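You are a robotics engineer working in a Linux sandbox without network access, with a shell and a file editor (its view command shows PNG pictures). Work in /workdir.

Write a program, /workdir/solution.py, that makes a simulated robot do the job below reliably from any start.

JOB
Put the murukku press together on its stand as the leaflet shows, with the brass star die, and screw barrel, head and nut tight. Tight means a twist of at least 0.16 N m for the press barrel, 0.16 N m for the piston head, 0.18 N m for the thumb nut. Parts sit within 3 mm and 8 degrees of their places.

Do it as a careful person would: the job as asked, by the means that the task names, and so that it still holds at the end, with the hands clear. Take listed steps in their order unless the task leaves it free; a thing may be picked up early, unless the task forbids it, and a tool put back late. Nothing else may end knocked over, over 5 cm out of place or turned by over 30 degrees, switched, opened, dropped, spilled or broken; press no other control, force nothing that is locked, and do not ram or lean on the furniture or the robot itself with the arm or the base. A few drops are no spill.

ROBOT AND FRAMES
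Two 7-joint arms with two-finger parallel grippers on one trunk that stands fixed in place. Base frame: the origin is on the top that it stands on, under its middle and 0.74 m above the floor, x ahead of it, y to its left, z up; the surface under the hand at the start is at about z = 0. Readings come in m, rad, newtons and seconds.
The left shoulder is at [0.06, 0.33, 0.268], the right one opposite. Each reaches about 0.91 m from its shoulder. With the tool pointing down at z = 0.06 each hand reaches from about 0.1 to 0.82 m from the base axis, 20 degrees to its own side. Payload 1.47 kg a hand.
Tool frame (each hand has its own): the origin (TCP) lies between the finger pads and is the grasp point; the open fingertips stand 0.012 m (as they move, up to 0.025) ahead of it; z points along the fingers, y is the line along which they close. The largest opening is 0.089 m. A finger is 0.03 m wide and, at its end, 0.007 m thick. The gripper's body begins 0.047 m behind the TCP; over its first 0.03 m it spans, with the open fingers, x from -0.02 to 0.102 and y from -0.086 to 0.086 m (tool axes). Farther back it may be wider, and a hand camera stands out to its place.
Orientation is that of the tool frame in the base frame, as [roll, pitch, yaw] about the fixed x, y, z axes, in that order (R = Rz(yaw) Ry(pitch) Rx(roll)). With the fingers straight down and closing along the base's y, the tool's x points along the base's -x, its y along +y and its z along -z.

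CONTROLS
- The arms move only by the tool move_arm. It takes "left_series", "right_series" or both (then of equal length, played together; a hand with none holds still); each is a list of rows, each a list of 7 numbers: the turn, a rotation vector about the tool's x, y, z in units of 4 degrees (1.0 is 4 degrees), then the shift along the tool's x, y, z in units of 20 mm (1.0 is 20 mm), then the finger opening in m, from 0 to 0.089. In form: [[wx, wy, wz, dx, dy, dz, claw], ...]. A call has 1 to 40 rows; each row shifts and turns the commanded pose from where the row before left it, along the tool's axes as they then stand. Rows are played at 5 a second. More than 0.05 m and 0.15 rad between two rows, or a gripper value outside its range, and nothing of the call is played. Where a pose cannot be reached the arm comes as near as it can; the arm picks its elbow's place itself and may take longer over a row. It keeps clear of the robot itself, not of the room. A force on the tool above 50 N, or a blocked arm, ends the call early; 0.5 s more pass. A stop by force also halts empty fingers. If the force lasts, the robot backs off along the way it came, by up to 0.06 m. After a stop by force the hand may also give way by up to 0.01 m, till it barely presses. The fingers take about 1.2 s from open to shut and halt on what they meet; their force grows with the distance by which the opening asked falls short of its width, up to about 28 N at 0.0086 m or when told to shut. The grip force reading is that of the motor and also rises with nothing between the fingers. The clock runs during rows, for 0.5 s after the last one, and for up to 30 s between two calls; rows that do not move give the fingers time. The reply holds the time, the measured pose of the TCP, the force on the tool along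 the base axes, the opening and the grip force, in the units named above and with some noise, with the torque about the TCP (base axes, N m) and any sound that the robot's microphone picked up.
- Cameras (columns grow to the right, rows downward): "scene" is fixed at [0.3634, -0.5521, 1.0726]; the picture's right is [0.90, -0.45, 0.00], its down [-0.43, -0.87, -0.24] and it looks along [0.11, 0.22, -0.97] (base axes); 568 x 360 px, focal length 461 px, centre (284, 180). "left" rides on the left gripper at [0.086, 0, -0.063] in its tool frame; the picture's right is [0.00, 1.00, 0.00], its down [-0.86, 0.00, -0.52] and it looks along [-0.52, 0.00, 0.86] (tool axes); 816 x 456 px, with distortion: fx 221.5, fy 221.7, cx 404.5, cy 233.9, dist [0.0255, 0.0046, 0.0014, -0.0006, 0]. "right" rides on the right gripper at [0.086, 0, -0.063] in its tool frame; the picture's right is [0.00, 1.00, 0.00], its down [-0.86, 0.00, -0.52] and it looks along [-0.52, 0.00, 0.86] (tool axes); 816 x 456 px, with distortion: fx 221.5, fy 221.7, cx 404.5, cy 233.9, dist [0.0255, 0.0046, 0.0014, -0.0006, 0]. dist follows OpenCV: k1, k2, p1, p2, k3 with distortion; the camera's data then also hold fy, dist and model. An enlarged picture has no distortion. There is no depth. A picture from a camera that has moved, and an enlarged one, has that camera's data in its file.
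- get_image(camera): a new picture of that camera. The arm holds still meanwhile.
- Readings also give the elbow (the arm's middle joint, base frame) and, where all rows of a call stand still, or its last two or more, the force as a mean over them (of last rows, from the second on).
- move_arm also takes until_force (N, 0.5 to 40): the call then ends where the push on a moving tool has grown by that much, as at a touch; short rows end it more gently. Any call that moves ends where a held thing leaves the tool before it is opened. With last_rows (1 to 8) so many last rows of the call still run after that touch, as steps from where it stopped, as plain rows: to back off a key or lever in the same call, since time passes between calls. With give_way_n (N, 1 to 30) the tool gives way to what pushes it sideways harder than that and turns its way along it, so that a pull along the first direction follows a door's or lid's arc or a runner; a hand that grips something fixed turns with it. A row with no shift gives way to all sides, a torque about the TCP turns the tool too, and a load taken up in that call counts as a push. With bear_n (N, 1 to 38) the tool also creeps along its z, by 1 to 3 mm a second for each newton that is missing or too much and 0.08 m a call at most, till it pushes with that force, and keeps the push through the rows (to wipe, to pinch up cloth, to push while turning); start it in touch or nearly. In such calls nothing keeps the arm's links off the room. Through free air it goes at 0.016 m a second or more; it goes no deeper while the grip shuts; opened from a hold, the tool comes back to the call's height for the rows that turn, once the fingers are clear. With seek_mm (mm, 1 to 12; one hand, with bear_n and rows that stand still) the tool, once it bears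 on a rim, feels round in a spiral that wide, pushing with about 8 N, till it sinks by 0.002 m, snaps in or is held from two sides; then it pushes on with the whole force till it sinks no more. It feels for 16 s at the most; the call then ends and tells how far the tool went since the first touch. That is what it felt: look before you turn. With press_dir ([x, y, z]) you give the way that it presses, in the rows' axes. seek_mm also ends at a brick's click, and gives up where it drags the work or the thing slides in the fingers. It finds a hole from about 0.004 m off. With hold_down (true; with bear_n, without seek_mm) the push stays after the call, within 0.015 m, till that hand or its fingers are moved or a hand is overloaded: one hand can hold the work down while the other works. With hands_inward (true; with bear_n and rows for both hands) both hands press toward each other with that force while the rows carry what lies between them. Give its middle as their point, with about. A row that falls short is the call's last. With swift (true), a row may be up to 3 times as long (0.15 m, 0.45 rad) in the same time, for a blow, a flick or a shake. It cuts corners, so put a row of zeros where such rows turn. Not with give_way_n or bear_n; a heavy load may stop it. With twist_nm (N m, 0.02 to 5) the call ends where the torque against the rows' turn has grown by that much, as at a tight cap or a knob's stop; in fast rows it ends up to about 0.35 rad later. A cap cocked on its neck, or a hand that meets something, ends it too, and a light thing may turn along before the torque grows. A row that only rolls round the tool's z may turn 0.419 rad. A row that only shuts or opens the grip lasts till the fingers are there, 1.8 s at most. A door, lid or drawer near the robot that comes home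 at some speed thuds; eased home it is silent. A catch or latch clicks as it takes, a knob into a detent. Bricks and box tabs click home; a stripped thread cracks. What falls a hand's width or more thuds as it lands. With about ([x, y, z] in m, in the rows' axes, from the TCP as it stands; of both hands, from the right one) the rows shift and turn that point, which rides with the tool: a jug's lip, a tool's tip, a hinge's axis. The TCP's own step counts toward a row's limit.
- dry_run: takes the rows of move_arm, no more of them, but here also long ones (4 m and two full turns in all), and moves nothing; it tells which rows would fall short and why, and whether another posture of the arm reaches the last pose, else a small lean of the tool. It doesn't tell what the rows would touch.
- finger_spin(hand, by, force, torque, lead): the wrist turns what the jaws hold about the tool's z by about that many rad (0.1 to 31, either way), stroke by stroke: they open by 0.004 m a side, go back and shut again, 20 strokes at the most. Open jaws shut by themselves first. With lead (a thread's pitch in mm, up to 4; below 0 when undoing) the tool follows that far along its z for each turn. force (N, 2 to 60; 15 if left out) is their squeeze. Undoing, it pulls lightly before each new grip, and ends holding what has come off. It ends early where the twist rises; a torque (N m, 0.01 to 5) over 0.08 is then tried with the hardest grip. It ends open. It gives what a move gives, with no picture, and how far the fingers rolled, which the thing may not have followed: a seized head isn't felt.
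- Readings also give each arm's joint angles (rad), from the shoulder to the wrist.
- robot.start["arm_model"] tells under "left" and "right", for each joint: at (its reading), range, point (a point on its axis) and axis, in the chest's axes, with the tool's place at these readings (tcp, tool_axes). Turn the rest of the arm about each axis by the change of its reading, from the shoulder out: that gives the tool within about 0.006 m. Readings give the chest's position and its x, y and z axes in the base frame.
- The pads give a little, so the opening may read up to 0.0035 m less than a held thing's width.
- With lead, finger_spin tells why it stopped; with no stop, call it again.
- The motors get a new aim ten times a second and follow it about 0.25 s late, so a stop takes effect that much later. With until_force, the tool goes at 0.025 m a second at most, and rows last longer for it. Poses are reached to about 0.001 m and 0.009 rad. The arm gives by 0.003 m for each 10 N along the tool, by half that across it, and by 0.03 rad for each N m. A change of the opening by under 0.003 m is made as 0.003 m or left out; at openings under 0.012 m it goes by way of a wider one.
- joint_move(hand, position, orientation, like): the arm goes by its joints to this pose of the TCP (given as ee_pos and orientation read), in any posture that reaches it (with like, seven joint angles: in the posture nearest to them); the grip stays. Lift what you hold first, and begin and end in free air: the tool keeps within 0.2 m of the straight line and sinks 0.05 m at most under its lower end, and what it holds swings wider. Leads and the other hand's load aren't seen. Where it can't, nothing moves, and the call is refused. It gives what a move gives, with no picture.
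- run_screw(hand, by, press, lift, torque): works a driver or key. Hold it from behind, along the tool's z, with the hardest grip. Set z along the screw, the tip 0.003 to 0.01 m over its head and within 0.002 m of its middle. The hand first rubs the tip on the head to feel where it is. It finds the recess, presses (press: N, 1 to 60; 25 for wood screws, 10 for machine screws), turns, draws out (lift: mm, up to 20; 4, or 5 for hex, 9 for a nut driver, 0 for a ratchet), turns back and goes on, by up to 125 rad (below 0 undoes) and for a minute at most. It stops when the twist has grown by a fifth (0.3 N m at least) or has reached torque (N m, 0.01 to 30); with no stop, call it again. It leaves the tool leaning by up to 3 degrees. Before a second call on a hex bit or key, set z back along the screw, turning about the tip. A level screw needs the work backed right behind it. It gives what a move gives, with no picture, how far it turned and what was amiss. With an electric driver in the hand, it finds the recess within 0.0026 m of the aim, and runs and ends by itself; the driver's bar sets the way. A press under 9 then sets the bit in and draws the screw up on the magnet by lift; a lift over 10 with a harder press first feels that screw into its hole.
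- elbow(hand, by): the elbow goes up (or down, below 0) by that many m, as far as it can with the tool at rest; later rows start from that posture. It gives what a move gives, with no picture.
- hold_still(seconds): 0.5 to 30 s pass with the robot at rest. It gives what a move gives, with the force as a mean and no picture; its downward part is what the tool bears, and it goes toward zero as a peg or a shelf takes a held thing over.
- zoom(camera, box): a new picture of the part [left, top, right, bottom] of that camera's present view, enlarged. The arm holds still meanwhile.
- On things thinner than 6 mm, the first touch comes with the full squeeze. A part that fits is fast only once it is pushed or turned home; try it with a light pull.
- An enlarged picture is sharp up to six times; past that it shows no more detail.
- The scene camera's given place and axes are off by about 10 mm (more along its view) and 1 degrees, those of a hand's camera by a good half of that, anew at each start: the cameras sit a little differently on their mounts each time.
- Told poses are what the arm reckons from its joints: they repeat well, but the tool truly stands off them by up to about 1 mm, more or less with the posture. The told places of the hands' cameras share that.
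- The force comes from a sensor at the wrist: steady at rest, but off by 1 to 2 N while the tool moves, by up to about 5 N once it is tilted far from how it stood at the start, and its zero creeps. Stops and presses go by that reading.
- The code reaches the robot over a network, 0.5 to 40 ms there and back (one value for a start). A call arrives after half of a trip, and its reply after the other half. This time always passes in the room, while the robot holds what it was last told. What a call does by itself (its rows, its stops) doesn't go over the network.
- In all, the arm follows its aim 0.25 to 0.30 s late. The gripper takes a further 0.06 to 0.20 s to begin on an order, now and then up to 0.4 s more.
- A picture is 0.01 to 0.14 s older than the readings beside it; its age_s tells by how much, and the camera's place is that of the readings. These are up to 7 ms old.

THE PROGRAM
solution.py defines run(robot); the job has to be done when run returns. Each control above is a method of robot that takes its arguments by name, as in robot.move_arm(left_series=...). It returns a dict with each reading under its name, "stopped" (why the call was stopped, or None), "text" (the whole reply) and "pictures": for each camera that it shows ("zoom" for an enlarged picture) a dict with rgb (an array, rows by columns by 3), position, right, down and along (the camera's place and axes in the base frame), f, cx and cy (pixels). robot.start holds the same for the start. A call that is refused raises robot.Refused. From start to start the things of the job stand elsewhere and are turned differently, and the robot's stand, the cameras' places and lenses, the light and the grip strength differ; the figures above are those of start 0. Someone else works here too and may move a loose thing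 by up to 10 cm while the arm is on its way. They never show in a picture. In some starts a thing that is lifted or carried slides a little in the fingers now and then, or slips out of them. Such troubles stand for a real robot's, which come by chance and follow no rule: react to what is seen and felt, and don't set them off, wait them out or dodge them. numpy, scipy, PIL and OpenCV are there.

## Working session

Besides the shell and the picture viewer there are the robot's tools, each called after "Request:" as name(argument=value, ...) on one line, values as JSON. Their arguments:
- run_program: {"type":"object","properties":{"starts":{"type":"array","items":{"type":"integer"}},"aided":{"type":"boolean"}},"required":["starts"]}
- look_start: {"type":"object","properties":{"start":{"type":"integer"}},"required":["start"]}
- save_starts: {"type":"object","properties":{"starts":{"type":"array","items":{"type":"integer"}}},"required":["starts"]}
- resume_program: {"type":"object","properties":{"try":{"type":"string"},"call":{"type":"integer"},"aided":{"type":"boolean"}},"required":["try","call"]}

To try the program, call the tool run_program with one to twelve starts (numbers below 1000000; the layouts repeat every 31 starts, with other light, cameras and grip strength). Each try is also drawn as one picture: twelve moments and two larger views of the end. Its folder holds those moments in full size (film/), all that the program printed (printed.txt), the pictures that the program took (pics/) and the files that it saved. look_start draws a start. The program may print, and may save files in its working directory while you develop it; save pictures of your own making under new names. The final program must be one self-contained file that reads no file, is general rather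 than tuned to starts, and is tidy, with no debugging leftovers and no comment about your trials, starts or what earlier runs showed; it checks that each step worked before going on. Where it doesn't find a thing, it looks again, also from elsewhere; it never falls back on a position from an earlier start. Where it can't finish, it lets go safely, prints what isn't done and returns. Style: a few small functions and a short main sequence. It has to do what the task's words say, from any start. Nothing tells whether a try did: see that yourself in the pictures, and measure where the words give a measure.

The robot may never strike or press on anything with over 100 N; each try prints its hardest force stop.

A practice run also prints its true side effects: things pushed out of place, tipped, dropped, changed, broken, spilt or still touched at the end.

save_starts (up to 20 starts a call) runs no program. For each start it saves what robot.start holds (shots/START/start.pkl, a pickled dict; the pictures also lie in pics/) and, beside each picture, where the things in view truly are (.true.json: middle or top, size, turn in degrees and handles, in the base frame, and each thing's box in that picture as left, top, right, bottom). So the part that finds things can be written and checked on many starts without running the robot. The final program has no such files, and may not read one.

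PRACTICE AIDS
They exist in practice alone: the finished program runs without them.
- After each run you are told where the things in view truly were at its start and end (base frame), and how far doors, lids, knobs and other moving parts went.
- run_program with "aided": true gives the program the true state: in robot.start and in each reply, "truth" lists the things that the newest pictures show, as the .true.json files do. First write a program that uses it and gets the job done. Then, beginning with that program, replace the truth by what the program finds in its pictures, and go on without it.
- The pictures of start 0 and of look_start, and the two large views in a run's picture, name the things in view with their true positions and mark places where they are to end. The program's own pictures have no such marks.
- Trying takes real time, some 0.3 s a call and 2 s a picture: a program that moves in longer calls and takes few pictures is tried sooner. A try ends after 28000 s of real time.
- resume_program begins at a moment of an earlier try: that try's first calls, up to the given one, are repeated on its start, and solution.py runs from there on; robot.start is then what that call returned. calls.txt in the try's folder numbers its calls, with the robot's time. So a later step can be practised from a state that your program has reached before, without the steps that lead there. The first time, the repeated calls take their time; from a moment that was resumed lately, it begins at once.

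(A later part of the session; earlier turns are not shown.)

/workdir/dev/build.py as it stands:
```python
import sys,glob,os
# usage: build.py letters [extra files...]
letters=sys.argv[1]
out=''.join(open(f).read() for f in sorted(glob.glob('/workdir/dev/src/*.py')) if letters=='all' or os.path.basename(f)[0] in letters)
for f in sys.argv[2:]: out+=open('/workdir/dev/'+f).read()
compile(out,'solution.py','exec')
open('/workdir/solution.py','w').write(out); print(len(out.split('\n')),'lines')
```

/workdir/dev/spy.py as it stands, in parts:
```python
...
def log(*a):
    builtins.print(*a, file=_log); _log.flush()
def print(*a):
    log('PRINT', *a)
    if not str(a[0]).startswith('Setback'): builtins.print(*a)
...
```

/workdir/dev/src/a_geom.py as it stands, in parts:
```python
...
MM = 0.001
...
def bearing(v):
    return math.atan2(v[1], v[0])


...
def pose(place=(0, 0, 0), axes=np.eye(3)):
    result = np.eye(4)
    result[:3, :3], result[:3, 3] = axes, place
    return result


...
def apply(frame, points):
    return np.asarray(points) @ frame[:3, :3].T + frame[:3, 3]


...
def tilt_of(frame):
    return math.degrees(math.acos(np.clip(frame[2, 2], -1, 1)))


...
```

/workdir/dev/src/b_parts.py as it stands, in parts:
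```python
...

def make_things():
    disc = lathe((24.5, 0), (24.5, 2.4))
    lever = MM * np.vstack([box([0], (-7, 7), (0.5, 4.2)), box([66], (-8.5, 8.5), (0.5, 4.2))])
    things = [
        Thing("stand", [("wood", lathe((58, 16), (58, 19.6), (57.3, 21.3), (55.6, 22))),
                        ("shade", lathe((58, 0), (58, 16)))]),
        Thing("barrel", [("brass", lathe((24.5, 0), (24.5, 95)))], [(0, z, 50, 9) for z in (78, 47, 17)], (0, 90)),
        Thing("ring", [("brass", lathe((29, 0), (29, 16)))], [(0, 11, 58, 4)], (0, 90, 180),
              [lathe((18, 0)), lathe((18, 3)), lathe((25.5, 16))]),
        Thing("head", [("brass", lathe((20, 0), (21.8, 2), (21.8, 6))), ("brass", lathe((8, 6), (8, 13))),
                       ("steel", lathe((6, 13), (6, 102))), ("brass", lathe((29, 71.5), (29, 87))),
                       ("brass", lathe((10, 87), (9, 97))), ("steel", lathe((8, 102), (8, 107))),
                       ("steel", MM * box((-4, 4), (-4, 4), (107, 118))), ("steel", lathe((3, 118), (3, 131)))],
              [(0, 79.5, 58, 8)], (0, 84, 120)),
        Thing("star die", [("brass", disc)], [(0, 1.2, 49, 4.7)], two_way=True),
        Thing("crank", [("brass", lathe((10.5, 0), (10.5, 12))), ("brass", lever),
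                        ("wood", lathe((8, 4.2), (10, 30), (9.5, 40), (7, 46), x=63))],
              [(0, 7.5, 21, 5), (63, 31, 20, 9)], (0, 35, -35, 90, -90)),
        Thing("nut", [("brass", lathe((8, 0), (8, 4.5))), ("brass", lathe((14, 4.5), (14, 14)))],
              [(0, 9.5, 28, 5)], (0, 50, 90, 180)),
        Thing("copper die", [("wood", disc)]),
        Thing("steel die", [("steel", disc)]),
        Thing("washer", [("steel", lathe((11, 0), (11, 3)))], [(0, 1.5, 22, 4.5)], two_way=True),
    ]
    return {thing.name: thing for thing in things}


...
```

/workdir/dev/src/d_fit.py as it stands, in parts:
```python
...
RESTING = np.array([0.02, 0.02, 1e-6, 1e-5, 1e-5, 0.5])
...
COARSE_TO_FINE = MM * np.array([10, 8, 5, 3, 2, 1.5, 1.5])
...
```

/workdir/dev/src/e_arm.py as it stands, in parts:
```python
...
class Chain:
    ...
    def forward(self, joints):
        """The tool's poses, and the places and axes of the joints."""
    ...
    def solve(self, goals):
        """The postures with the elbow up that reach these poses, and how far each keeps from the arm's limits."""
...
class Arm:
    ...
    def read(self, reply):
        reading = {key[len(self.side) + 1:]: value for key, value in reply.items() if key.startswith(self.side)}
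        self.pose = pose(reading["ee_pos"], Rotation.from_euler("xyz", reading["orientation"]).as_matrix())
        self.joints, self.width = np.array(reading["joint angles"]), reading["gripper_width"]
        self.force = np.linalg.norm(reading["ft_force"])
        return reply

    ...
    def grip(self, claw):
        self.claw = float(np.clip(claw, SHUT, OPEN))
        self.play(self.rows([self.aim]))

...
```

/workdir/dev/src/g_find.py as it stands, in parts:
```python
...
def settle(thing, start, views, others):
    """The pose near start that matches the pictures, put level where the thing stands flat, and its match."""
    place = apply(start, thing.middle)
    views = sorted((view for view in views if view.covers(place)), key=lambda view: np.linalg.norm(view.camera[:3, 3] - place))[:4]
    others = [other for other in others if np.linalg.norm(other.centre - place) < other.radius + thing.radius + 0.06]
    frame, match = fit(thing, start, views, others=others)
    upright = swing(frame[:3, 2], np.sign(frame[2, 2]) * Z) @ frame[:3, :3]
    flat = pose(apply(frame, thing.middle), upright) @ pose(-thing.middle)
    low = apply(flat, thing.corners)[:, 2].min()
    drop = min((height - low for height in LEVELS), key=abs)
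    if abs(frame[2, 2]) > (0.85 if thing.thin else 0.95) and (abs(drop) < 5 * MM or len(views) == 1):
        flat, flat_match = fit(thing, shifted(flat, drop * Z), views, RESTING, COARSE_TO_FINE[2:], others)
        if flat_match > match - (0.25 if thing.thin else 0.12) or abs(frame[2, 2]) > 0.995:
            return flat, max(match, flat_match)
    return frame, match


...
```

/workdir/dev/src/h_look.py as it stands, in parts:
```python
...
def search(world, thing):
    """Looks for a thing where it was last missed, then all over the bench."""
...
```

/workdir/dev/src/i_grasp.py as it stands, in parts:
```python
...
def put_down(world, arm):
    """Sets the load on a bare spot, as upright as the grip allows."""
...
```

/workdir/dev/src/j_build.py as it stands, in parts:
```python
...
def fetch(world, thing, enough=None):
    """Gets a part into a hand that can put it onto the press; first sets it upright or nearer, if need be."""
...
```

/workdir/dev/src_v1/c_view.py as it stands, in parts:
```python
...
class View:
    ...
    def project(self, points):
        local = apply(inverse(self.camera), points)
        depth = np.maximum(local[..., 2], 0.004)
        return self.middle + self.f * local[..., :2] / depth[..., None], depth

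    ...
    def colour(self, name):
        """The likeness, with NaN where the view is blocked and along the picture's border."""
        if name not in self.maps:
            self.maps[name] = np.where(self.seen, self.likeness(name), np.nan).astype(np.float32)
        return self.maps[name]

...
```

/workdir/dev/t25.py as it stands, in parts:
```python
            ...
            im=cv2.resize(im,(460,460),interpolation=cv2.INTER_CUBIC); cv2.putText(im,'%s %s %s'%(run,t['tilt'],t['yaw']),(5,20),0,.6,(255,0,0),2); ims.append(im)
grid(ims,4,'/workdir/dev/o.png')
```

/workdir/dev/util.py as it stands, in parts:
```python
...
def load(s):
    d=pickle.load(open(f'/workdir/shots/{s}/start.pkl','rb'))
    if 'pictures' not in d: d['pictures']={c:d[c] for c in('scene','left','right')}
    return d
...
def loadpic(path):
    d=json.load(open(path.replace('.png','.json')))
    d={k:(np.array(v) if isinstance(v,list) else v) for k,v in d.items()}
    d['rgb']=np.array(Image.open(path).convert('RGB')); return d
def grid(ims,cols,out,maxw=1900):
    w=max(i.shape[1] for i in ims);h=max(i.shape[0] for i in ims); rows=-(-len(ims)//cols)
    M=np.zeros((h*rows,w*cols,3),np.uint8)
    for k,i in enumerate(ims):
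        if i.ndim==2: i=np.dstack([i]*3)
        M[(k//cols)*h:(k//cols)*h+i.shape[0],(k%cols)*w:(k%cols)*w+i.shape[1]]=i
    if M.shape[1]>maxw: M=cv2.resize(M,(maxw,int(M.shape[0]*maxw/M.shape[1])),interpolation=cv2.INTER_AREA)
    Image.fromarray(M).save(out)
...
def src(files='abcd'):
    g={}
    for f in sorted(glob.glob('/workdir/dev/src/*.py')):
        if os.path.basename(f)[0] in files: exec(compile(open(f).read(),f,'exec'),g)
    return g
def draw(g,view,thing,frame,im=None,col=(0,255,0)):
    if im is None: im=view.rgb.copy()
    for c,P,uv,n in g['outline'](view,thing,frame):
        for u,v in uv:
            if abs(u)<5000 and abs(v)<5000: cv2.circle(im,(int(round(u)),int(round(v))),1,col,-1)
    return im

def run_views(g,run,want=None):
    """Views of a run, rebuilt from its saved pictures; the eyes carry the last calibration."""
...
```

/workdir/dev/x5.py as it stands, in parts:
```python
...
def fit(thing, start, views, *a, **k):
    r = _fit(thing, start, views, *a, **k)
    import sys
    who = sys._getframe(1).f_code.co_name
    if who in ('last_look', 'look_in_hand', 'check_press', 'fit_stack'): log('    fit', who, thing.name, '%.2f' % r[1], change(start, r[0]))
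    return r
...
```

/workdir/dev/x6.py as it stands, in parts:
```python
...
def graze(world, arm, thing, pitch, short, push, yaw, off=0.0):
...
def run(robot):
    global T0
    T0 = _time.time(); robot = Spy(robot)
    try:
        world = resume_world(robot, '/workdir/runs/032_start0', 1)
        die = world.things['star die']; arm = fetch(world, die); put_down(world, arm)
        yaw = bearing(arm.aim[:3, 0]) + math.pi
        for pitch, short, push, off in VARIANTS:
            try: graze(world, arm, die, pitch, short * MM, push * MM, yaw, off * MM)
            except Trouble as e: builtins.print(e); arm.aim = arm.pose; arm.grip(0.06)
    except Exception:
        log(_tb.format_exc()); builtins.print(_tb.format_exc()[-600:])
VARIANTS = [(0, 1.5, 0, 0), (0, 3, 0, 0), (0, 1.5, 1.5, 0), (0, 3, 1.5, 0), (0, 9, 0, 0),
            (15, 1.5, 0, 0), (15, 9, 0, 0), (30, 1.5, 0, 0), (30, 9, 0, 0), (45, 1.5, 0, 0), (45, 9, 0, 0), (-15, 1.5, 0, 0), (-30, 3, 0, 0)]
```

Request:
resume_program(try="032_start0", call=114, aided=true)

```text
start 0: the program ran to its end; ended at 539 s after 196 calls; force stops 0; side effects: none; picture: runs/033_start0/film.png
truly, at the start (base frame, m): press stand middle [0.472, -0.208, 0.011], turned -84.0 degrees; die ring middle [0.36, -0.04, 0.02], turned -50.0 degrees; star die middle [0.232, -0.073, 0.022], turned -30.0 degrees; crank middle [0.739, -0.366, 0.035], turned -178.0 degrees; washer middle [0.69, -0.493, 0.023], turned -45.0 degrees; press barrel middle [0.219, 0.06, 0.037], turned 29.0 degrees; piston head middle [0.618, -0.278, 0.03], turned 85.0 degrees; thumb nut middle [0.844, -0.463, 0.007], turned -20.0 degrees; murukku press leaflet middle [0.624, -0.035, 0.133], turned -42.0 degrees; ribbon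 die middle [0.302, -0.113, 0.022], turned -30.0 degrees; die board middle [0.257, -0.03, 0.011], turned -30.0 degrees; crank board middle [0.686, -0.411, 0.011], turned -45.0 degrees; sev die middle [0.162, -0.034, 0.022], turned -30.0 degrees
truly, at the end (base frame, m): press stand middle [0.472, -0.208, 0.011], turned -84.0 degrees; die ring middle [0.471, -0.209, 0.025], turned -84.0 degrees; star die middle [0.376, -0.354, 0.001], turned -34.0 degrees; crank middle [0.739, -0.366, 0.035], turned -178.0 degrees; washer middle [0.69, -0.493, 0.023], turned -45.0 degrees; press barrel middle [0.354, 0.164, 0.048], turned -118.0 degrees; piston head middle [0.618, -0.278, 0.03], turned 85.0 degrees; thumb nut middle [0.844, -0.463, 0.007], turned -20.0 degrees; ribbon die middle [0.302, -0.113, 0.022], turned -30.0 degrees; crank board middle [0.686, -0.411, 0.011], turned -45.0 degrees; die board middle [0.257, -0.03, 0.011], turned -30.0 degrees; murukku press leaflet middle [0.624, -0.035, 0.133], turned -42.0 degrees
star die pitch 0 short 1.5 push 0.0 off 0: z0 -1.8 z1 -0.5 w 48.4 g 2 f 3.7 -> w 47.6 z 0.001 tilt 0 
star die pitch 0 short 3.0 push 0.0 off 0: z0 -1.4 z1 0.1 w 48.4 g 5 f 4.8 -> w 45.5 z 0.001 tilt 0 STOP
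star die pitch 0 short 1.5 push 1.5 off 0: z0 -1.5 z1 -0.5 w 48.4 g 3 f 9.7 -> w 47.3 z 0.001 tilt 0 STOP
star die pitch 0 short 3.0 push 1.5 off 0: z0 -1.9 z1 -0.7 w 48.4 g 5 f 7.4 -> w 48.4 z 0.039 tilt 0 
star die pitch 0 short 9.0 push 0.0 off 0: z0 -1.7 z1 -0.4 w 48.1 g 27 f 2.2 -> w 39.3 z 0.001 tilt 0 STOP
star die pitch 15 short 1.5 push 0.0 off 0: z0 -2.1 z1 -0.7 w 48.4 g 2 f 3.0 -> w 48.1 z 0.042 tilt 0 
star die pitch 15 short 9.0 push 0.0 off 0: z0 -1.6 z1 -0.6 w 48.1 g 24 f 4.3 -> w 48.1 z 0.042 tilt 0 
the right hand was stopped: stopped in row 3 (right hand): the held thing left the tool; the commanded pose is now the measured one
star die pitch 30 short 9.0 push 0.0 off 0: z0 -1.8 z1 -0.7 w 48.1 g 22 f 3.1 -> w 48.1 z 0.042 tilt 0 
star die pitch 45 short 1.5 push 0.0 off 0: z0 -1.3 z1 -0.5 w 48.4 g 3 f 2.8 -> w 48.1 z 0.041 tilt 0 
star die pitch 45 short 9.0 push 0.0 off 0: z0 -1.7 z1 -0.4 w 48.1 g 24 f 2.2 -> w 48.1 z 0.041 tilt 0 
the right hand was stopped: stopped in row 3 (right hand): the held thing left the tool; the commanded pose is now the measured one
star die pitch -30 short 3.0 push 0.0 off 0: z0 -1.7 z1 -0.6 w 48.4 g 5 f 2.4 -> w 48.1 z 0.042 tilt 0
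```

```bash
cd /workdir; python - <<'E'
import sys; sys.path.insert(0,'dev')
s=open('dev/x6.py').read()
a=s.index("        die = world.things['star die']"); b=s.index("    except Exception:")
s=s[:a]+"""        for name in ('star die', 'washer'):
            die = world.things[name]; arm = fetch(world, die); put_down(world, arm)
            yaw = bearing(arm.aim[:3, 0]) + math.pi
            for pitch, short, push, off in VARIANTS:
                try: graze(world, arm, die, pitch, short * MM, push * MM, yaw, off * MM)
                except Trouble as e: builtins.print(e); arm.aim = arm.pose; arm.grip(0.06)
"""+s[b:s.index("VARIANTS = [")]+"VARIANTS = [(p, 60, 0, o) for p in (20, 35, -25) for o in (-2, 0, 2, 4)]\n"
open('dev/x6.py','w').write(s)
E
python dev/build.py all spy.py x5.py x6.py
```

```text
2012 lines
```

Request:
resume_program(try="032_start0", call=114, aided=true)

```text
start 0: the program ran to its end; ended at 836 s after 410 calls; force stops 0; side effects: none; picture: runs/034_start0/film.png
truly, at the start (base frame, m): press stand middle [0.472, -0.208, 0.011], turned -84.0 degrees; die ring middle [0.36, -0.04, 0.02], turned -50.0 degrees; star die middle [0.232, -0.073, 0.022], turned -30.0 degrees; crank middle [0.739, -0.366, 0.035], turned -178.0 degrees; washer middle [0.69, -0.493, 0.023], turned -45.0 degrees; press barrel middle [0.219, 0.06, 0.037], turned 29.0 degrees; piston head middle [0.618, -0.278, 0.03], turned 85.0 degrees; thumb nut middle [0.844, -0.463, 0.007], turned -20.0 degrees; murukku press leaflet middle [0.624, -0.035, 0.133], turned -42.0 degrees; ribbon die middle [0.302, -0.113, 0.022], turned -30.0 degrees; die board middle [0.257, -0.03, 0.011], turned -30.0 degrees; crank board middle [0.686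, -0.411, 0.011], turned -45.0 degrees; sev die middle [0.162, -0.034, 0.022], turned -30.0 degrees
truly, at the end (base frame, m): press stand middle [0.472, -0.208, 0.011], turned -84.0 degrees; die ring middle [0.471, -0.209, 0.025], turned -84.0 degrees; star die middle [0.368, -0.364, 0.001], turned -41.0 degrees; crank middle [0.739, -0.366, 0.035], turned -178.0 degrees; washer middle [0.455, -0.484, 0.002], turned -30.0 degrees; press barrel middle [0.354, 0.164, 0.048], turned -118.0 degrees; piston head middle [0.618, -0.278, 0.03], turned 85.0 degrees; thumb nut middle [0.844, -0.463, 0.007], turned -20.0 degrees; crank board middle [0.686, -0.411, 0.011], turned -45.0 degrees; ribbon die middle [0.302, -0.113, 0.022], turned -30.0 degrees
0 short 60.0 push 0.0 off 0: z0 -1.3 z1 -0.3 w 49.1 g 27 f 4.1 -> w 49.1 z 0.042 tilt 0 
the right arm was stopped: stopped in row 4 (right hand): the held thing left the tool; the commanded pose is now the measured one
star die pitch 20 short 60.0 push 0.0 off 2: z0 -0.9 z1 0.3 w 48.1 g 27 f 3.0 -> w 48.1 z 0.041 tilt 0 
star die pitch 20 short 60.0 push 0.0 off 4: z0 -0.3 z1 1.1 w 48.1 g 26 f 3.3 -> w 48.1 z 0.042 tilt 0 
star die pitch 35 short 60.0 push 0.0 off -2: z0 -2.7 z1 -1.8 w 48.1 g 27 f 2.8 -> w 48.1 z 0.041 tilt 0 
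star die pitch 35 short 60.0 push 0.0 off 0: z0 -1.4 z1 -0.5 w 48.1 g 27 f 2.7 -> w 48.1 z 0.042 tilt 0 
star die pitch 35 short 60.0 push 0.0 off 2: z0 -0.3 z1 0.7 w 48.1 g 27 f 3.0 -> w 48.1 z 0.041 tilt 0 
star die pitch 35 short 60.0 push 0.0 off 4: z0 0.8 z1 1.6 w 48.1 g 27 f 3.0 -> w 48.1 z 0.042 tilt 0 
star die pitch -25 short 60.0 push 0.0 off -2: z0 -2.5 z1 -1.2 w 48.1 g 27 f 2.5 -> w 48.1 z 0.042 tilt 0 
star die pitch -25 short 60.0 push 0.0 off 0: z0 -1.6 z1 -0.5 w 48.1 g 27 f 2.8 -> w 48.1 z 0.042 tilt 0 
star die pitch -25 short 60.0 push 0.0 off 2: z0 -0.8 z1 0.3 w 48.1 g 27 f 2.8 -> w 48.1 z 0.042 tilt 0 
star die pitch -25 short 60.0 push 0.0 off 4: z0 0.1 z1 1.3 w 48.1 g 27 f 2.3 -> w 48.1 z 0.042 tilt 0 
washer pitch 20 short 60.0 push 0.0 off -2: z0 -2.2 z1 -2.3 w 0.0 g 23 f -0.9 -> w 0.0 z 0.002 tilt 0 
washer pitch 20 short 60.0 push 0.0 off 0: z0 -1.5 z1 -1.2 w 20.8 g 28 f 0.5 -> w 20.8 z 0.042 tilt 0 
washer pitch 20 short 60.0 push 0.0 off 2: z0 -0.8 z1 -0.5 w 20.8 g 28 f 2.0 -> w 20.8 z 0.042 tilt 0 
washer pitch 20 short 60.0 push 0.0 off 4: z0 -0.1 z1 0.1 w 20.8 g 28 f 0.7 -> w 20.8 z 0.042 tilt 0 
washer pitch 35 short 60.0 push 0.0 off -2: z0 -0.7 z1 -0.5 w 20.8 g 28 f 0.8 -> w 20.8 z 0.043 tilt 0 
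washer pitch 35 short 60.0 push 0.0 off 0: z0 0.4 z1 0.6 w 20.8 g 28 f 0.6 -> w 20.8 z 0.042 tilt 0 
washer pitch 35 short 60.0 push 0.0 off 2: z0 1.6 z1 1.8 w 20.8 g 28 f 0.7 -> w 20.8 z 0.043 tilt 0 
washer pitch 35 short 60.0 push 0.0 off 4: z0 2.9 z1 3.1 w 20.8 g 28 f 0.7 -> w 20.8 z 0.043 tilt 2 
washer pitch -25 short 60.0 push 0.0 off -2: z0 -1.8 z1 -1.6 w 20.8 g 28 f 0.7 -> w 20.8 z 0.042 tilt 3 
washer pitch -25 short 60.0 push 0.0 off 0: z0 -1.0 z1 -0.7 w 20.8 g 29 f 0.8 -> w 20.8 z 0.043 tilt 0 
washer pitch -25 short 60.0 push 0.0 off 2: z0 -0.2 z1 0.1 w 20.8 g 28 f 0.8 -> w 20.8 z 0.042 tilt 0 
washer pitch -25 short 60.0 push 0.0 off 4: z0 0.5 z1 0.8 w 20.8 g 28 f 1.1 -> w 20.8 z 0.043 tilt 0
```

```bash
cd /workdir; grep -n "move_a r" runs/032_start1/log.txt | tail -1 | cut -c1-250; grep -n "#436\|#428\|#423" runs/032_start1/log.txt | cut -c1-520; python - <<'E'
import sys,re; sys.path.insert(0,'dev')
from util import *
g=src('abcde')
st=pickle.load(open('runs/032_start1/start.pkl','rb'))
chest=g['pose'](st['chest position'],np.transpose(st['chest axes']))
L=open('runs/032_start1/log.txt').read().split('\n')
def q(l): return np.array([float(x) for x in re.search(r'q=\[([^]]*)\]',l).group(1).split()])
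r=[l for l in L if 'move_a r' in l][-1]; l=[l for l in L if '#436' in l][0]
for side,x in (('right',r),('left',l)):
    c=g['Chain'](st['arm_model'][side],chest); f,p,a=c.forward(q(x)[None]); print(side,q(x)); print(p[0][[1,3,5]], f[0][:3,3]); 
    j,room=c.solve(f); print('model',j[0].round(2), c.forward(j)[1][0][3]); print(c.limits.T)
E
```

```text
2:  #2 move_a r {'n': 10} t=6 p=[ 0.2526 -0.1717  0.55  ] tilt=0.1 yaw=0 f=[-0.1  0.   0. ] tq=[-0.01  0.    0.  ] w=0.0888 g=0 q=[ 0.4 -0.5  0.1  1.5  0.1  2.1 -2.6] 
542:  #423 move_a l {'n': 32} t=849 p=[ 0.1195 -0.1611  0.1399] tilt=0.5 yaw=0 f=[ 0.1 -0.7 -0.1] tq=[ 0.08  0.01 -0.01] w=0.0888 g=0 q=[ 0.6  0.3  0.9  2.1 -0.3  0.9 -1.5] 
549:  #428 move_a l {'n': 10} t=858 p=[ 0.118  -0.1516  0.1052] tilt=10.9 yaw=45 f=[ 0.1 -0.8  0.2] tq=[ 0.11  0.01 -0.01] w=0.0421 g=0 q=[ 0.6  0.2  0.8  2.3 -0.1  0.5 -0.8] 
562:  #436 move_a l {'n': 5} t=868 p=[ 0.1161 -0.1544  0.1296] tilt=11.0 yaw=45 f=[ 0.2 -0.9  0.2] tq=[ 0.13  0.02 -0.02] w=0.0421 g=0 q=[ 0.5  0.1  0.9  2.3 -0.1  0.6 -0.9] left hand out of reach, approached as far as the arm can: row 5 (row 5: the arm would meet the other arm; short by 0.014 m and 0.0 rad)Traceback (most recent call last):
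  File "<stdin>", line 10, in <module>
  File "/workdir/dev/src/e_arm.py", line 50, in forward
    for pivot, axis, angles in zip(self.pivots, self.axes, (joints - self.zero).T):
                                                            ~~~~~~~^~~~~~~~~~~
ValueError: operands could not be broadcast together with shapes (1,3) (7,) 
```

```bash
cd /workdir; python - <<'E'
import sys,re; sys.path.insert(0,'dev')
from util import *
g=src('abcde')
st=pickle.load(open('runs/032_start1/start.pkl','rb'))
chest=g['pose'](st['chest position'],np.transpose(st['chest axes']))
L=open('runs/032_start1/log.txt').read().split('\n')
def q(l): return np.array([float(x) for x in re.search(r' q=\[([^]]*)\]',l).group(1).split()])
r=[l for l in L if 'move_a r' in l][-1]; l=[l for l in L if '#436' in l][0]
for side,x in (('right',r),('left',l)):
    c=g['Chain'](st['arm_model'][side],chest); f,p,a=c.forward(q(x)[None]); print(side,q(x)); print(p[0][[1,3,5]], f[0][:3,3]); 
    j,room=c.solve(f); print('model',j[0].round(2), c.forward(j)[1][0][3]); print(c.limits.T)
ck=pickle.load(open('runs/032_start1/ck.pkl','rb'))[6][1]
for a in ck['arms']: print([p[:3,3].round(2).tolist() for p in a['posts']])
print(ck['walls'])
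E
```

```text
right [ 0.4 -0.5  0.1  1.5  0.1  2.1 -2.6]
[[ 0.0601 -0.33    0.268 ]
 [-0.0291 -0.3621  0.5502]
 [ 0.1834 -0.2357  0.7997]] [ 0.2521 -0.1839  0.5562]
model [ 0.61 -0.5  -0.    1.5   0.04  2.09 -2.51] [-0.0159 -0.3837  0.5508]
[[-3.0543 -2.0246 -3.0543 -0.0524 -3.0543 -1.6581 -3.0543]
 [ 3.0543  2.0595  3.0543  3.1591  3.0543  3.1067  3.0543]]
left [ 0.5  0.1  0.9  2.3 -0.1  0.6 -0.9]
[[ 0.0599  0.33    0.268 ]
 [ 0.0944  0.2644  0.5563]
 [ 0.1309 -0.0296  0.3677]] [ 0.1414 -0.1488  0.1388]
model [ 1.39  0.06  0.    2.3   0.04  0.6  -1.  ] [0.0722 0.2605 0.5572]
[[-3.0543 -2.0246 -3.0543 -0.0524 -3.0543 -1.6581 -3.0543]
 [ 3.0543  2.0595  3.0543  3.1591  3.0543  3.1067  3.0543]]
[[0.3, 0.41, 0.55], [0.24, 0.5, 0.55], [0.15, 0.56, 0.55], [0.04, 0.58, 0.55], [0.31, 0.3, 0.55], [0.27, 0.19, 0.55], [0.19, 0.12, 0.55]]
[[0.25, -0.17, 0.55]]
[[-0.7064  0.7078  0.      0.5416]
 [ 0.7078  0.7064  0.      0.3405]
 [-0.7078 -0.7064  0.      1.1021]]
```

View /workdir/runs/032_start1/film.png

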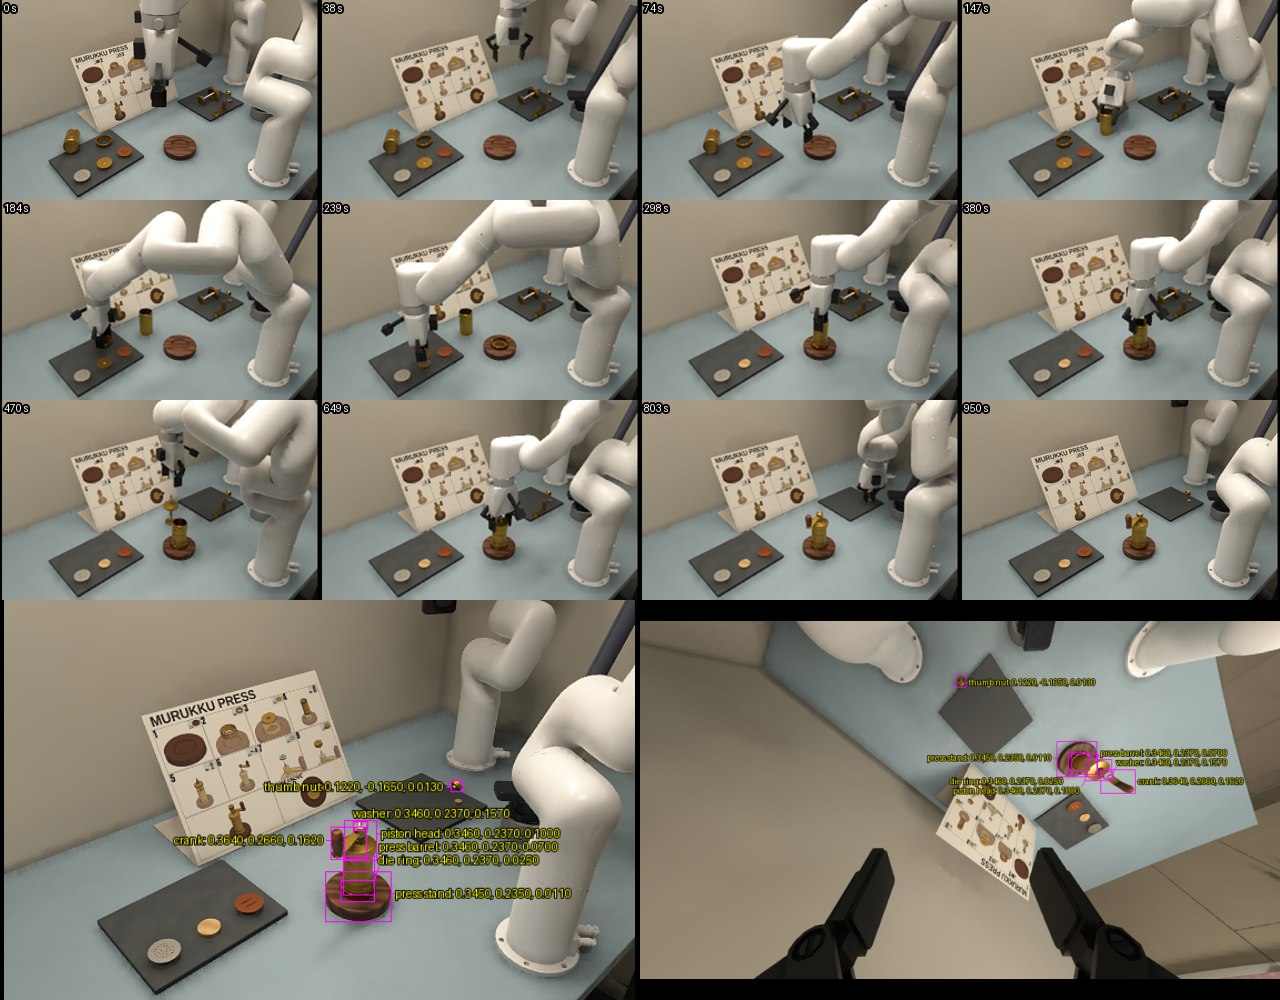

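```bash
cd /workdir; python - <<'E'
import re,glob,numpy as np
for d in sorted(glob.glob('runs/0[23]*')):
    try: L=open(d+'/log.txt').read().split('\n')
    except: continue
    if d[5:8] in('033','034'): continue
    grip=None; name=None; out=[]; picks=0; graz=False
    for l in L:
        m=re.match(r'> pick (.*) (left|right)',l)
        if m: name=m.group(1); grip=None; graz=False
        m=re.search(r' t=(\d+) p=\[([^]]*)\].* w=([\d.]+) g=(\d+)',l)
        if m and name:
            t,p,w,gf=int(m.group(1)),np.array(m.group(2).split(),float),float(m.group(3)),int(m.group(4))
            if "'until_force': 2}" in l: graz=True
            if grip is None and gf>15 and w>0.005: grip=(t,p); picks+=not graz
            elif grip and 'left the tool' in l:
                if not graz: out.append('%s %ds %.0fcm z%.0f'%(name,t-grip[0],100*np.linalg.norm((p-grip[1])[:2]),100*(p[2]-grip[1][2])))
                name=None
    if out: print(d[5:],picks,'picks:',' | '.join(out))
E
```

```text
027_start3 4 picks: star die 4s 16cm z4
031_start1 10 picks: ring 2s 0cm z4 | head 7s 15cm z5 | head 4s 0cm z16 | head 1s 0cm z4
031_start3 14 picks: nut 5s 20cm z9
032_start1 10 picks: nut 1s 0cm z4
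032_start11 14 picks: ring 3s 0cm z4 | ring 1s 0cm z3 | ring 1s 0cm z4 | star die 3s 9cm z4 | star die 6s 0cm z4
032_start18 13 picks: crank 1s 0cm z4
032_start8 25 picks: barrel 2s 0cm z4 | crank 9s 32cm z4 | crank 4s 0cm z16 | nut 4s 2cm z19
```

```bash
cd /workdir; cat > dev/t29.py <<'E'
import sys; sys.path.insert(0,'/workdir/dev')
from util import *
NAMES = {'ring':'die ring','star die':'star die','barrel':'press barrel','head':'piston head','crank':'crank','washer':'washer','nut':'thumb nut'}
def pairs(g,name,runs='runs/0[23]*'):
    out=[]
    for d in sorted(glob.glob(runs)):
        if not os.path.exists(d+'/shots.pkl') or not os.path.exists(d+'/pics/000_left.png') or int(d[5:8])<25 or d[5:8] in ('033','034'): continue
        try: S,eyes=run_views(g,d[5:],lambda sh: sh['tag']=='inspect '+name)
        except Exception as e: continue
        T=[(i,s) for i,s in enumerate(S) if s['tag']=='inspect '+name]
        k=0; n=0
        while k+1<len(T) and n<4:
            (i,a),(j,b)=T[k],T[k+1]
            if j==i+1 and a['side']==b['side'] and NAMES[name] in b['truth']:
                out.append(dict(run=d[5:],n=a['n'],files=[a['file'],b['file']],poses=[a['pose'],b['pose']],widths=[a['width'],b['width']],side=a['side'],error=a['error'],truth=b['truth'][NAMES[name]],guess=a['args'][0],first=d+'/pics/000_%s.png'%a['side'])); k+=2; n+=1
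            else: k+=1
    return out
def views_of(g,c):
    eye=g['Eye'](loadpic(c['first'])); eye.error=c['error']
    return [g['View'](loadpic(f),eye,[g['apply'](p,1.03*k) for k in g['gripper_corners'](w)[:7]]) for f,p,w in zip(c['files'],c['poses'],c['widths'])]
if __name__=='__main__':
    g=src('abcdefg')
    for name in ('nut','washer'):
        P=pairs(g,name); pickle.dump(P,open('dev/pairs_%s.pkl'%name,'wb')); print(name,len(P))
        for c in P: print(c['run'],c['n'],c['truth']['centre'],c['truth']['tilt'],(np.array(c['guess'])-c['truth']['centre']).round(3))
E
python dev/t29.py 2>&1 | cut -c1-100
```

```text
nut 36
025_start11 92 [0.1, -0.181, 0.007] 0 [0. 0. 0.]
025_start16 97 [0.347, -0.424, 0.007] 0 [0. 0. 0.]
025_start18 79 [0.368, -0.242, 0.019] 0 [0. 0. 0.]
025_start22 101 [0.186, -0.321, 0.019] 0 [0. 0. 0.]
025_start24 75 [0.376, -0.123, 0.019] 0 [0. 0. 0.]
025_start25 101 [0.318, -0.377, 0.019] 0 [0. 0. 0.]
025_start26 79 [0.616, -0.322, 0.013] 59 [0. 0. 0.]
025_start29 82 [0.822, -0.398, 0.019] 0 [0. 0. 0.]
025_start3 76 [0.317, -0.274, 0.007] 0 [0. 0. 0.]
025_start6 75 [0.602, -0.431, 0.019] 0 [0. 0. 0.]
025_start8 77 [0.644, -0.486, 0.019] 0 [0. 0. 0.]
031_start13 522 [0.28, -0.423, 0.019] 0 [-0.001 -0.     0.   ]
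031_start18 414 [0.368, -0.242, 0.019] 0 [-0.001 -0.001  0.   ]
031_start2 462 [0.307, -0.182, 0.019] 0 [ 0.    -0.001  0.   ]
031_start3 530 [0.317, -0.274, 0.007] 0 [ 0.001 -0.001  0.   ]
031_start3 550 [0.366, -0.319, 0.007] 0 [ 0.    -0.     0.003]
031_start3 571 [0.365, -0.318, 0.007] 0 [ 0.001 -0.002  0.002]
031_start3 592 [0.365, -0.319, 0.007] 0 [ 0.    -0.002  0.001]
032_start0 847 [0.844, -0.463, 0.007] 0 [-0.     0.001 -0.   ]
032_start0 872 [0.422, -0.368, 0.007] 0 [ 0.001 -0.001  0.001]
032_start0 883 [0.422, -0.368, 0.007] 0 [ 0.002 -0.     0.   ]
032_start0 899 [0.452, -0.31, 0.007] 0 [-0.03  -0.059  0.003]
032_start1 421 [0.119, -0.163, 0.013] 60 [0.002 0.001 0.001]
032_start13 1128 [0.28, -0.423, 0.019] 0 [-0.001 -0.     0.   ]
032_start18 396 [0.368, -0.242, 0.019] 0 [-0.001  0.     0.003]
032_start18 414 [0.368, -0.242, 0.019] 0 [0.    0.001 0.   ]
032_start18 430 [0.411, -0.176, 0.019] 0 [-0.045 -0.065  0.   ]
032_start18 442 [0.411, -0.176, 0.019] 0 [0.003 0.001 0.004]
032_start6 418 [0.602, -0.431, 0.019] 0 [0.001 0.001 0.004]
032_start6 439 [0.419, -0.4, 0.007] 0 [0.013 0.004 0.007]
032_start6 450 [0.419, -0.4, 0.007] 0 [0.004 0.002 0.01 ]
032_start6 470 [0.41, -0.404, 0.007] 0 [0.011 0.007 0.007]
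032_start8 624 [0.644, -0.486, 0.019] 0 [-0.    -0.003  0.   ]
032_start8 658 [0.33, -0.471, 0.007] 0 [-0.001 -0.    -0.   ]
032_start8 689 [0.33, -0.472, 0.007] 0 [-0.001 -0.    -0.001]
032_start8 722 [0.389, -0.501, 0.007] 0 [ 0.001 -0.    -0.001]
washer 36
025_start11 119 [0.085, -0.071, 0.023] 0 [0. 0. 0.]
025_start18 85 [0.299, -0.189, 0.023] 0 [0. 0. 0.]
025_start20 158 [0.081, -0.066, 0.023] 0 [0. 0. 0.]
025_start22 125 [0.21, -0.39, 0.023] 0 [0. 0. 0.]
025_start24 81 [0.322, -0.13, 0.023] 0 [0. 0. 0.]
025_start25 110 [0.236, -0.34, 0.023] 0 [0. 0. 0.]
025_start26 85 [0.665, -0.507, 0.023] 0 [0. 0. 0.]
025_start29 89 [0.711, -0.483, 0.023] 0 [0. 0. 0.]
025_start3 82 [0.245, -0.113, 0.023] 0 [0. 0. 0.]
025_start6 81 [0.683, -0.519, 0.023] 0 [0. 0. 0.]
025_start8 83 [0.705, -0.559, 0.023] 0 [0. 0. 0.]
027_start2 435 [0.26, -0.34, 0.023] 0 [ 0.    -0.001 -0.   ]
027_start2 518 [0.299, 0.072, 0.002] 0 [-0.001 -0.004  0.005]
027_start2 526 [0.299, 0.072, 0.002] 0 [-0.001 -0.001 -0.   ]
027_start2 534 [0.299, 0.072, 0.002] 0 [-0.    -0.001 -0.   ]
027_start28 367 [0.636, -0.41, 0.023] 0 [-0.001  0.001 -0.   ]
027_start28 394 [0.355, -0.305, 0.002] 0 [ 0.004 -0.004  0.005]
027_start28 402 [0.355, -0.305, 0.002] 0 [-0.  0. -0.]
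027_start28 410 [0.355, -0.305, 0.002] 0 [ 0.  0. -0.]
031_start13 468 [0.21, -0.39, 0.023] 0 [ 0.     0.001 -0.   ]
031_start18 370 [0.299, -0.189, 0.023] 0 [ 0.    -0.001 -0.   ]
031_start2 424 [0.26, -0.34, 0.023] 0 [-0.001 -0.001 -0.   ]
031_start3 496 [0.245, -0.113, 0.023] 0 [-0. -0. -0.]
032_start0 818 [0.69, -0.493, 0.023] 0 [ 0.     0.001 -0.   ]
032_start1 390 [0.127, -0.087, 0.023] 0 [ 0.     0.001 -0.   ]
032_start13 1094 [0.21, -0.39, 0.023] 0 [-0.001 -0.    -0.   ]
032_start18 356 [0.299, -0.189, 0.023] 0 [-0. -0. -0.]
032_start4 419 [0.239, -0.34, 0.023] 0 [ 0.001 -0.001 -0.   ]
032_start4 438 [0.333, -0.058, 0.002] 0 [ 0.001 -0.001  0.004]
032_start4 455 [0.333, -0.058, 0.002] 0 [ 0.001 -0.001 -0.   ]
032_start4 522 [0.194, 0.008, 0.164] 46 [-0.053  0.004 -0.165]
032_start6 393 [0.683, -0.519, 0.023] 0 [ 0.     0.001 -0.   ]
032_start8 482 [0.705, -0.559, 0.023] 0 [ 0.    -0.001 -0.   ]
032_start8 530 [0.441, -0.522, 0.002] 0 [-0.001 -0.     0.003]
032_start8 553 [0.443, -0.517, 0.002] 0 [ 0.    -0.001 -0.   ]
032_start8 576 [0.443, -0.517, 0.002] 0 [ 0. -0. -0.]
```

```bash
cd /workdir; cat > dev/t30.py <<'E'
import sys; sys.path.insert(0,'/workdir/dev')
from util import *
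from t29 import views_of
g=src('abcdefg'); globals().update({k:g[k] for k in('pose','fit','settle','apply','tilt_of','RESTING','COARSE_TO_FINE')})
things=g['make_things'](); ims=[]
name=sys.argv[1]; want=[tuple(a.split(':')) for a in sys.argv[2:]]
for c in pickle.load(open('dev/pairs_%s.pkl'%name,'rb')):
    if (c['run'],str(c['n'])) not in want: continue
    V=views_of(g,c); t=things[name]; start=pose(np.array(c['truth']['centre'])-t.middle)
    fr,m=fit(t,start,V); fl,mf=fit(t,start,V,RESTING,COARSE_TO_FINE[2:])
    print(c['run'],c['n'],'loose %.2f'%m,apply(fr,t.middle)-c['truth']['centre'],'%.0f'%tilt_of(fr),'flat %.2f'%mf,apply(fl,t.middle)-c['truth']['centre'])
    for v in V:
        u,w=v.project(np.array(c['truth']['centre']))[0].astype(int); h=110
        cut=lambda im: np.pad(im,((h,h),(h,h),(0,0)))[w:w+2*h,u:u+2*h]
        ims.append(cut(draw(g,v,t,fl,draw(g,v,t,fr,col=(255,0,0)))))
        ims.append(cut(np.dstack([np.uint8(255*np.nan_to_num(v.colour(t.colours[0]),nan=.3))]*3)))
grid(ims,8,'dev/o.png',1800)
E
python dev/t30.py nut 032_start6:418 032_start6:450 032_start0:872 032_start0:883 032_start18:396 032_start18:442 031_start3:550 032_start8:658
```

```text
031_start3 550 loose 0.97 [-0.0001 -0.0005  0.0022] 8 flat 0.77 [-0.0002 -0.001   0.    ]
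032_start0 872 loose 0.94 [ 0.0002 -0.0005  0.0033] 6 flat 0.63 [ 0.0017 -0.0002  0.    ]
032_start0 883 loose 0.91 [-0.0002 -0.0007  0.0027] 8 flat 0.72 [-0.0006 -0.0004  0.    ]
032_start18 396 loose 0.61 [0.0001 0.0016 0.0009] 4 flat 0.63 [0.0005 0.0014 0.    ]
032_start18 442 loose 0.64 [0.0014 0.0003 0.0028] 16 flat 0.62 [-0.0008 -0.0013  0.    ]
032_start6 418 loose 1.00 [-0.      0.0011  0.0018] 2 flat 0.99 [-0.0004  0.001   0.    ]
032_start6 450 loose 0.98 [0.0004 0.0005 0.0015] 7 flat 0.98 [0.0002 0.0005 0.    ]
032_start8 658 loose 0.99 [ 0.0002 -0.0001  0.    ] 3 flat 0.99 [ 0.0001 -0.0001  0.    ]
```

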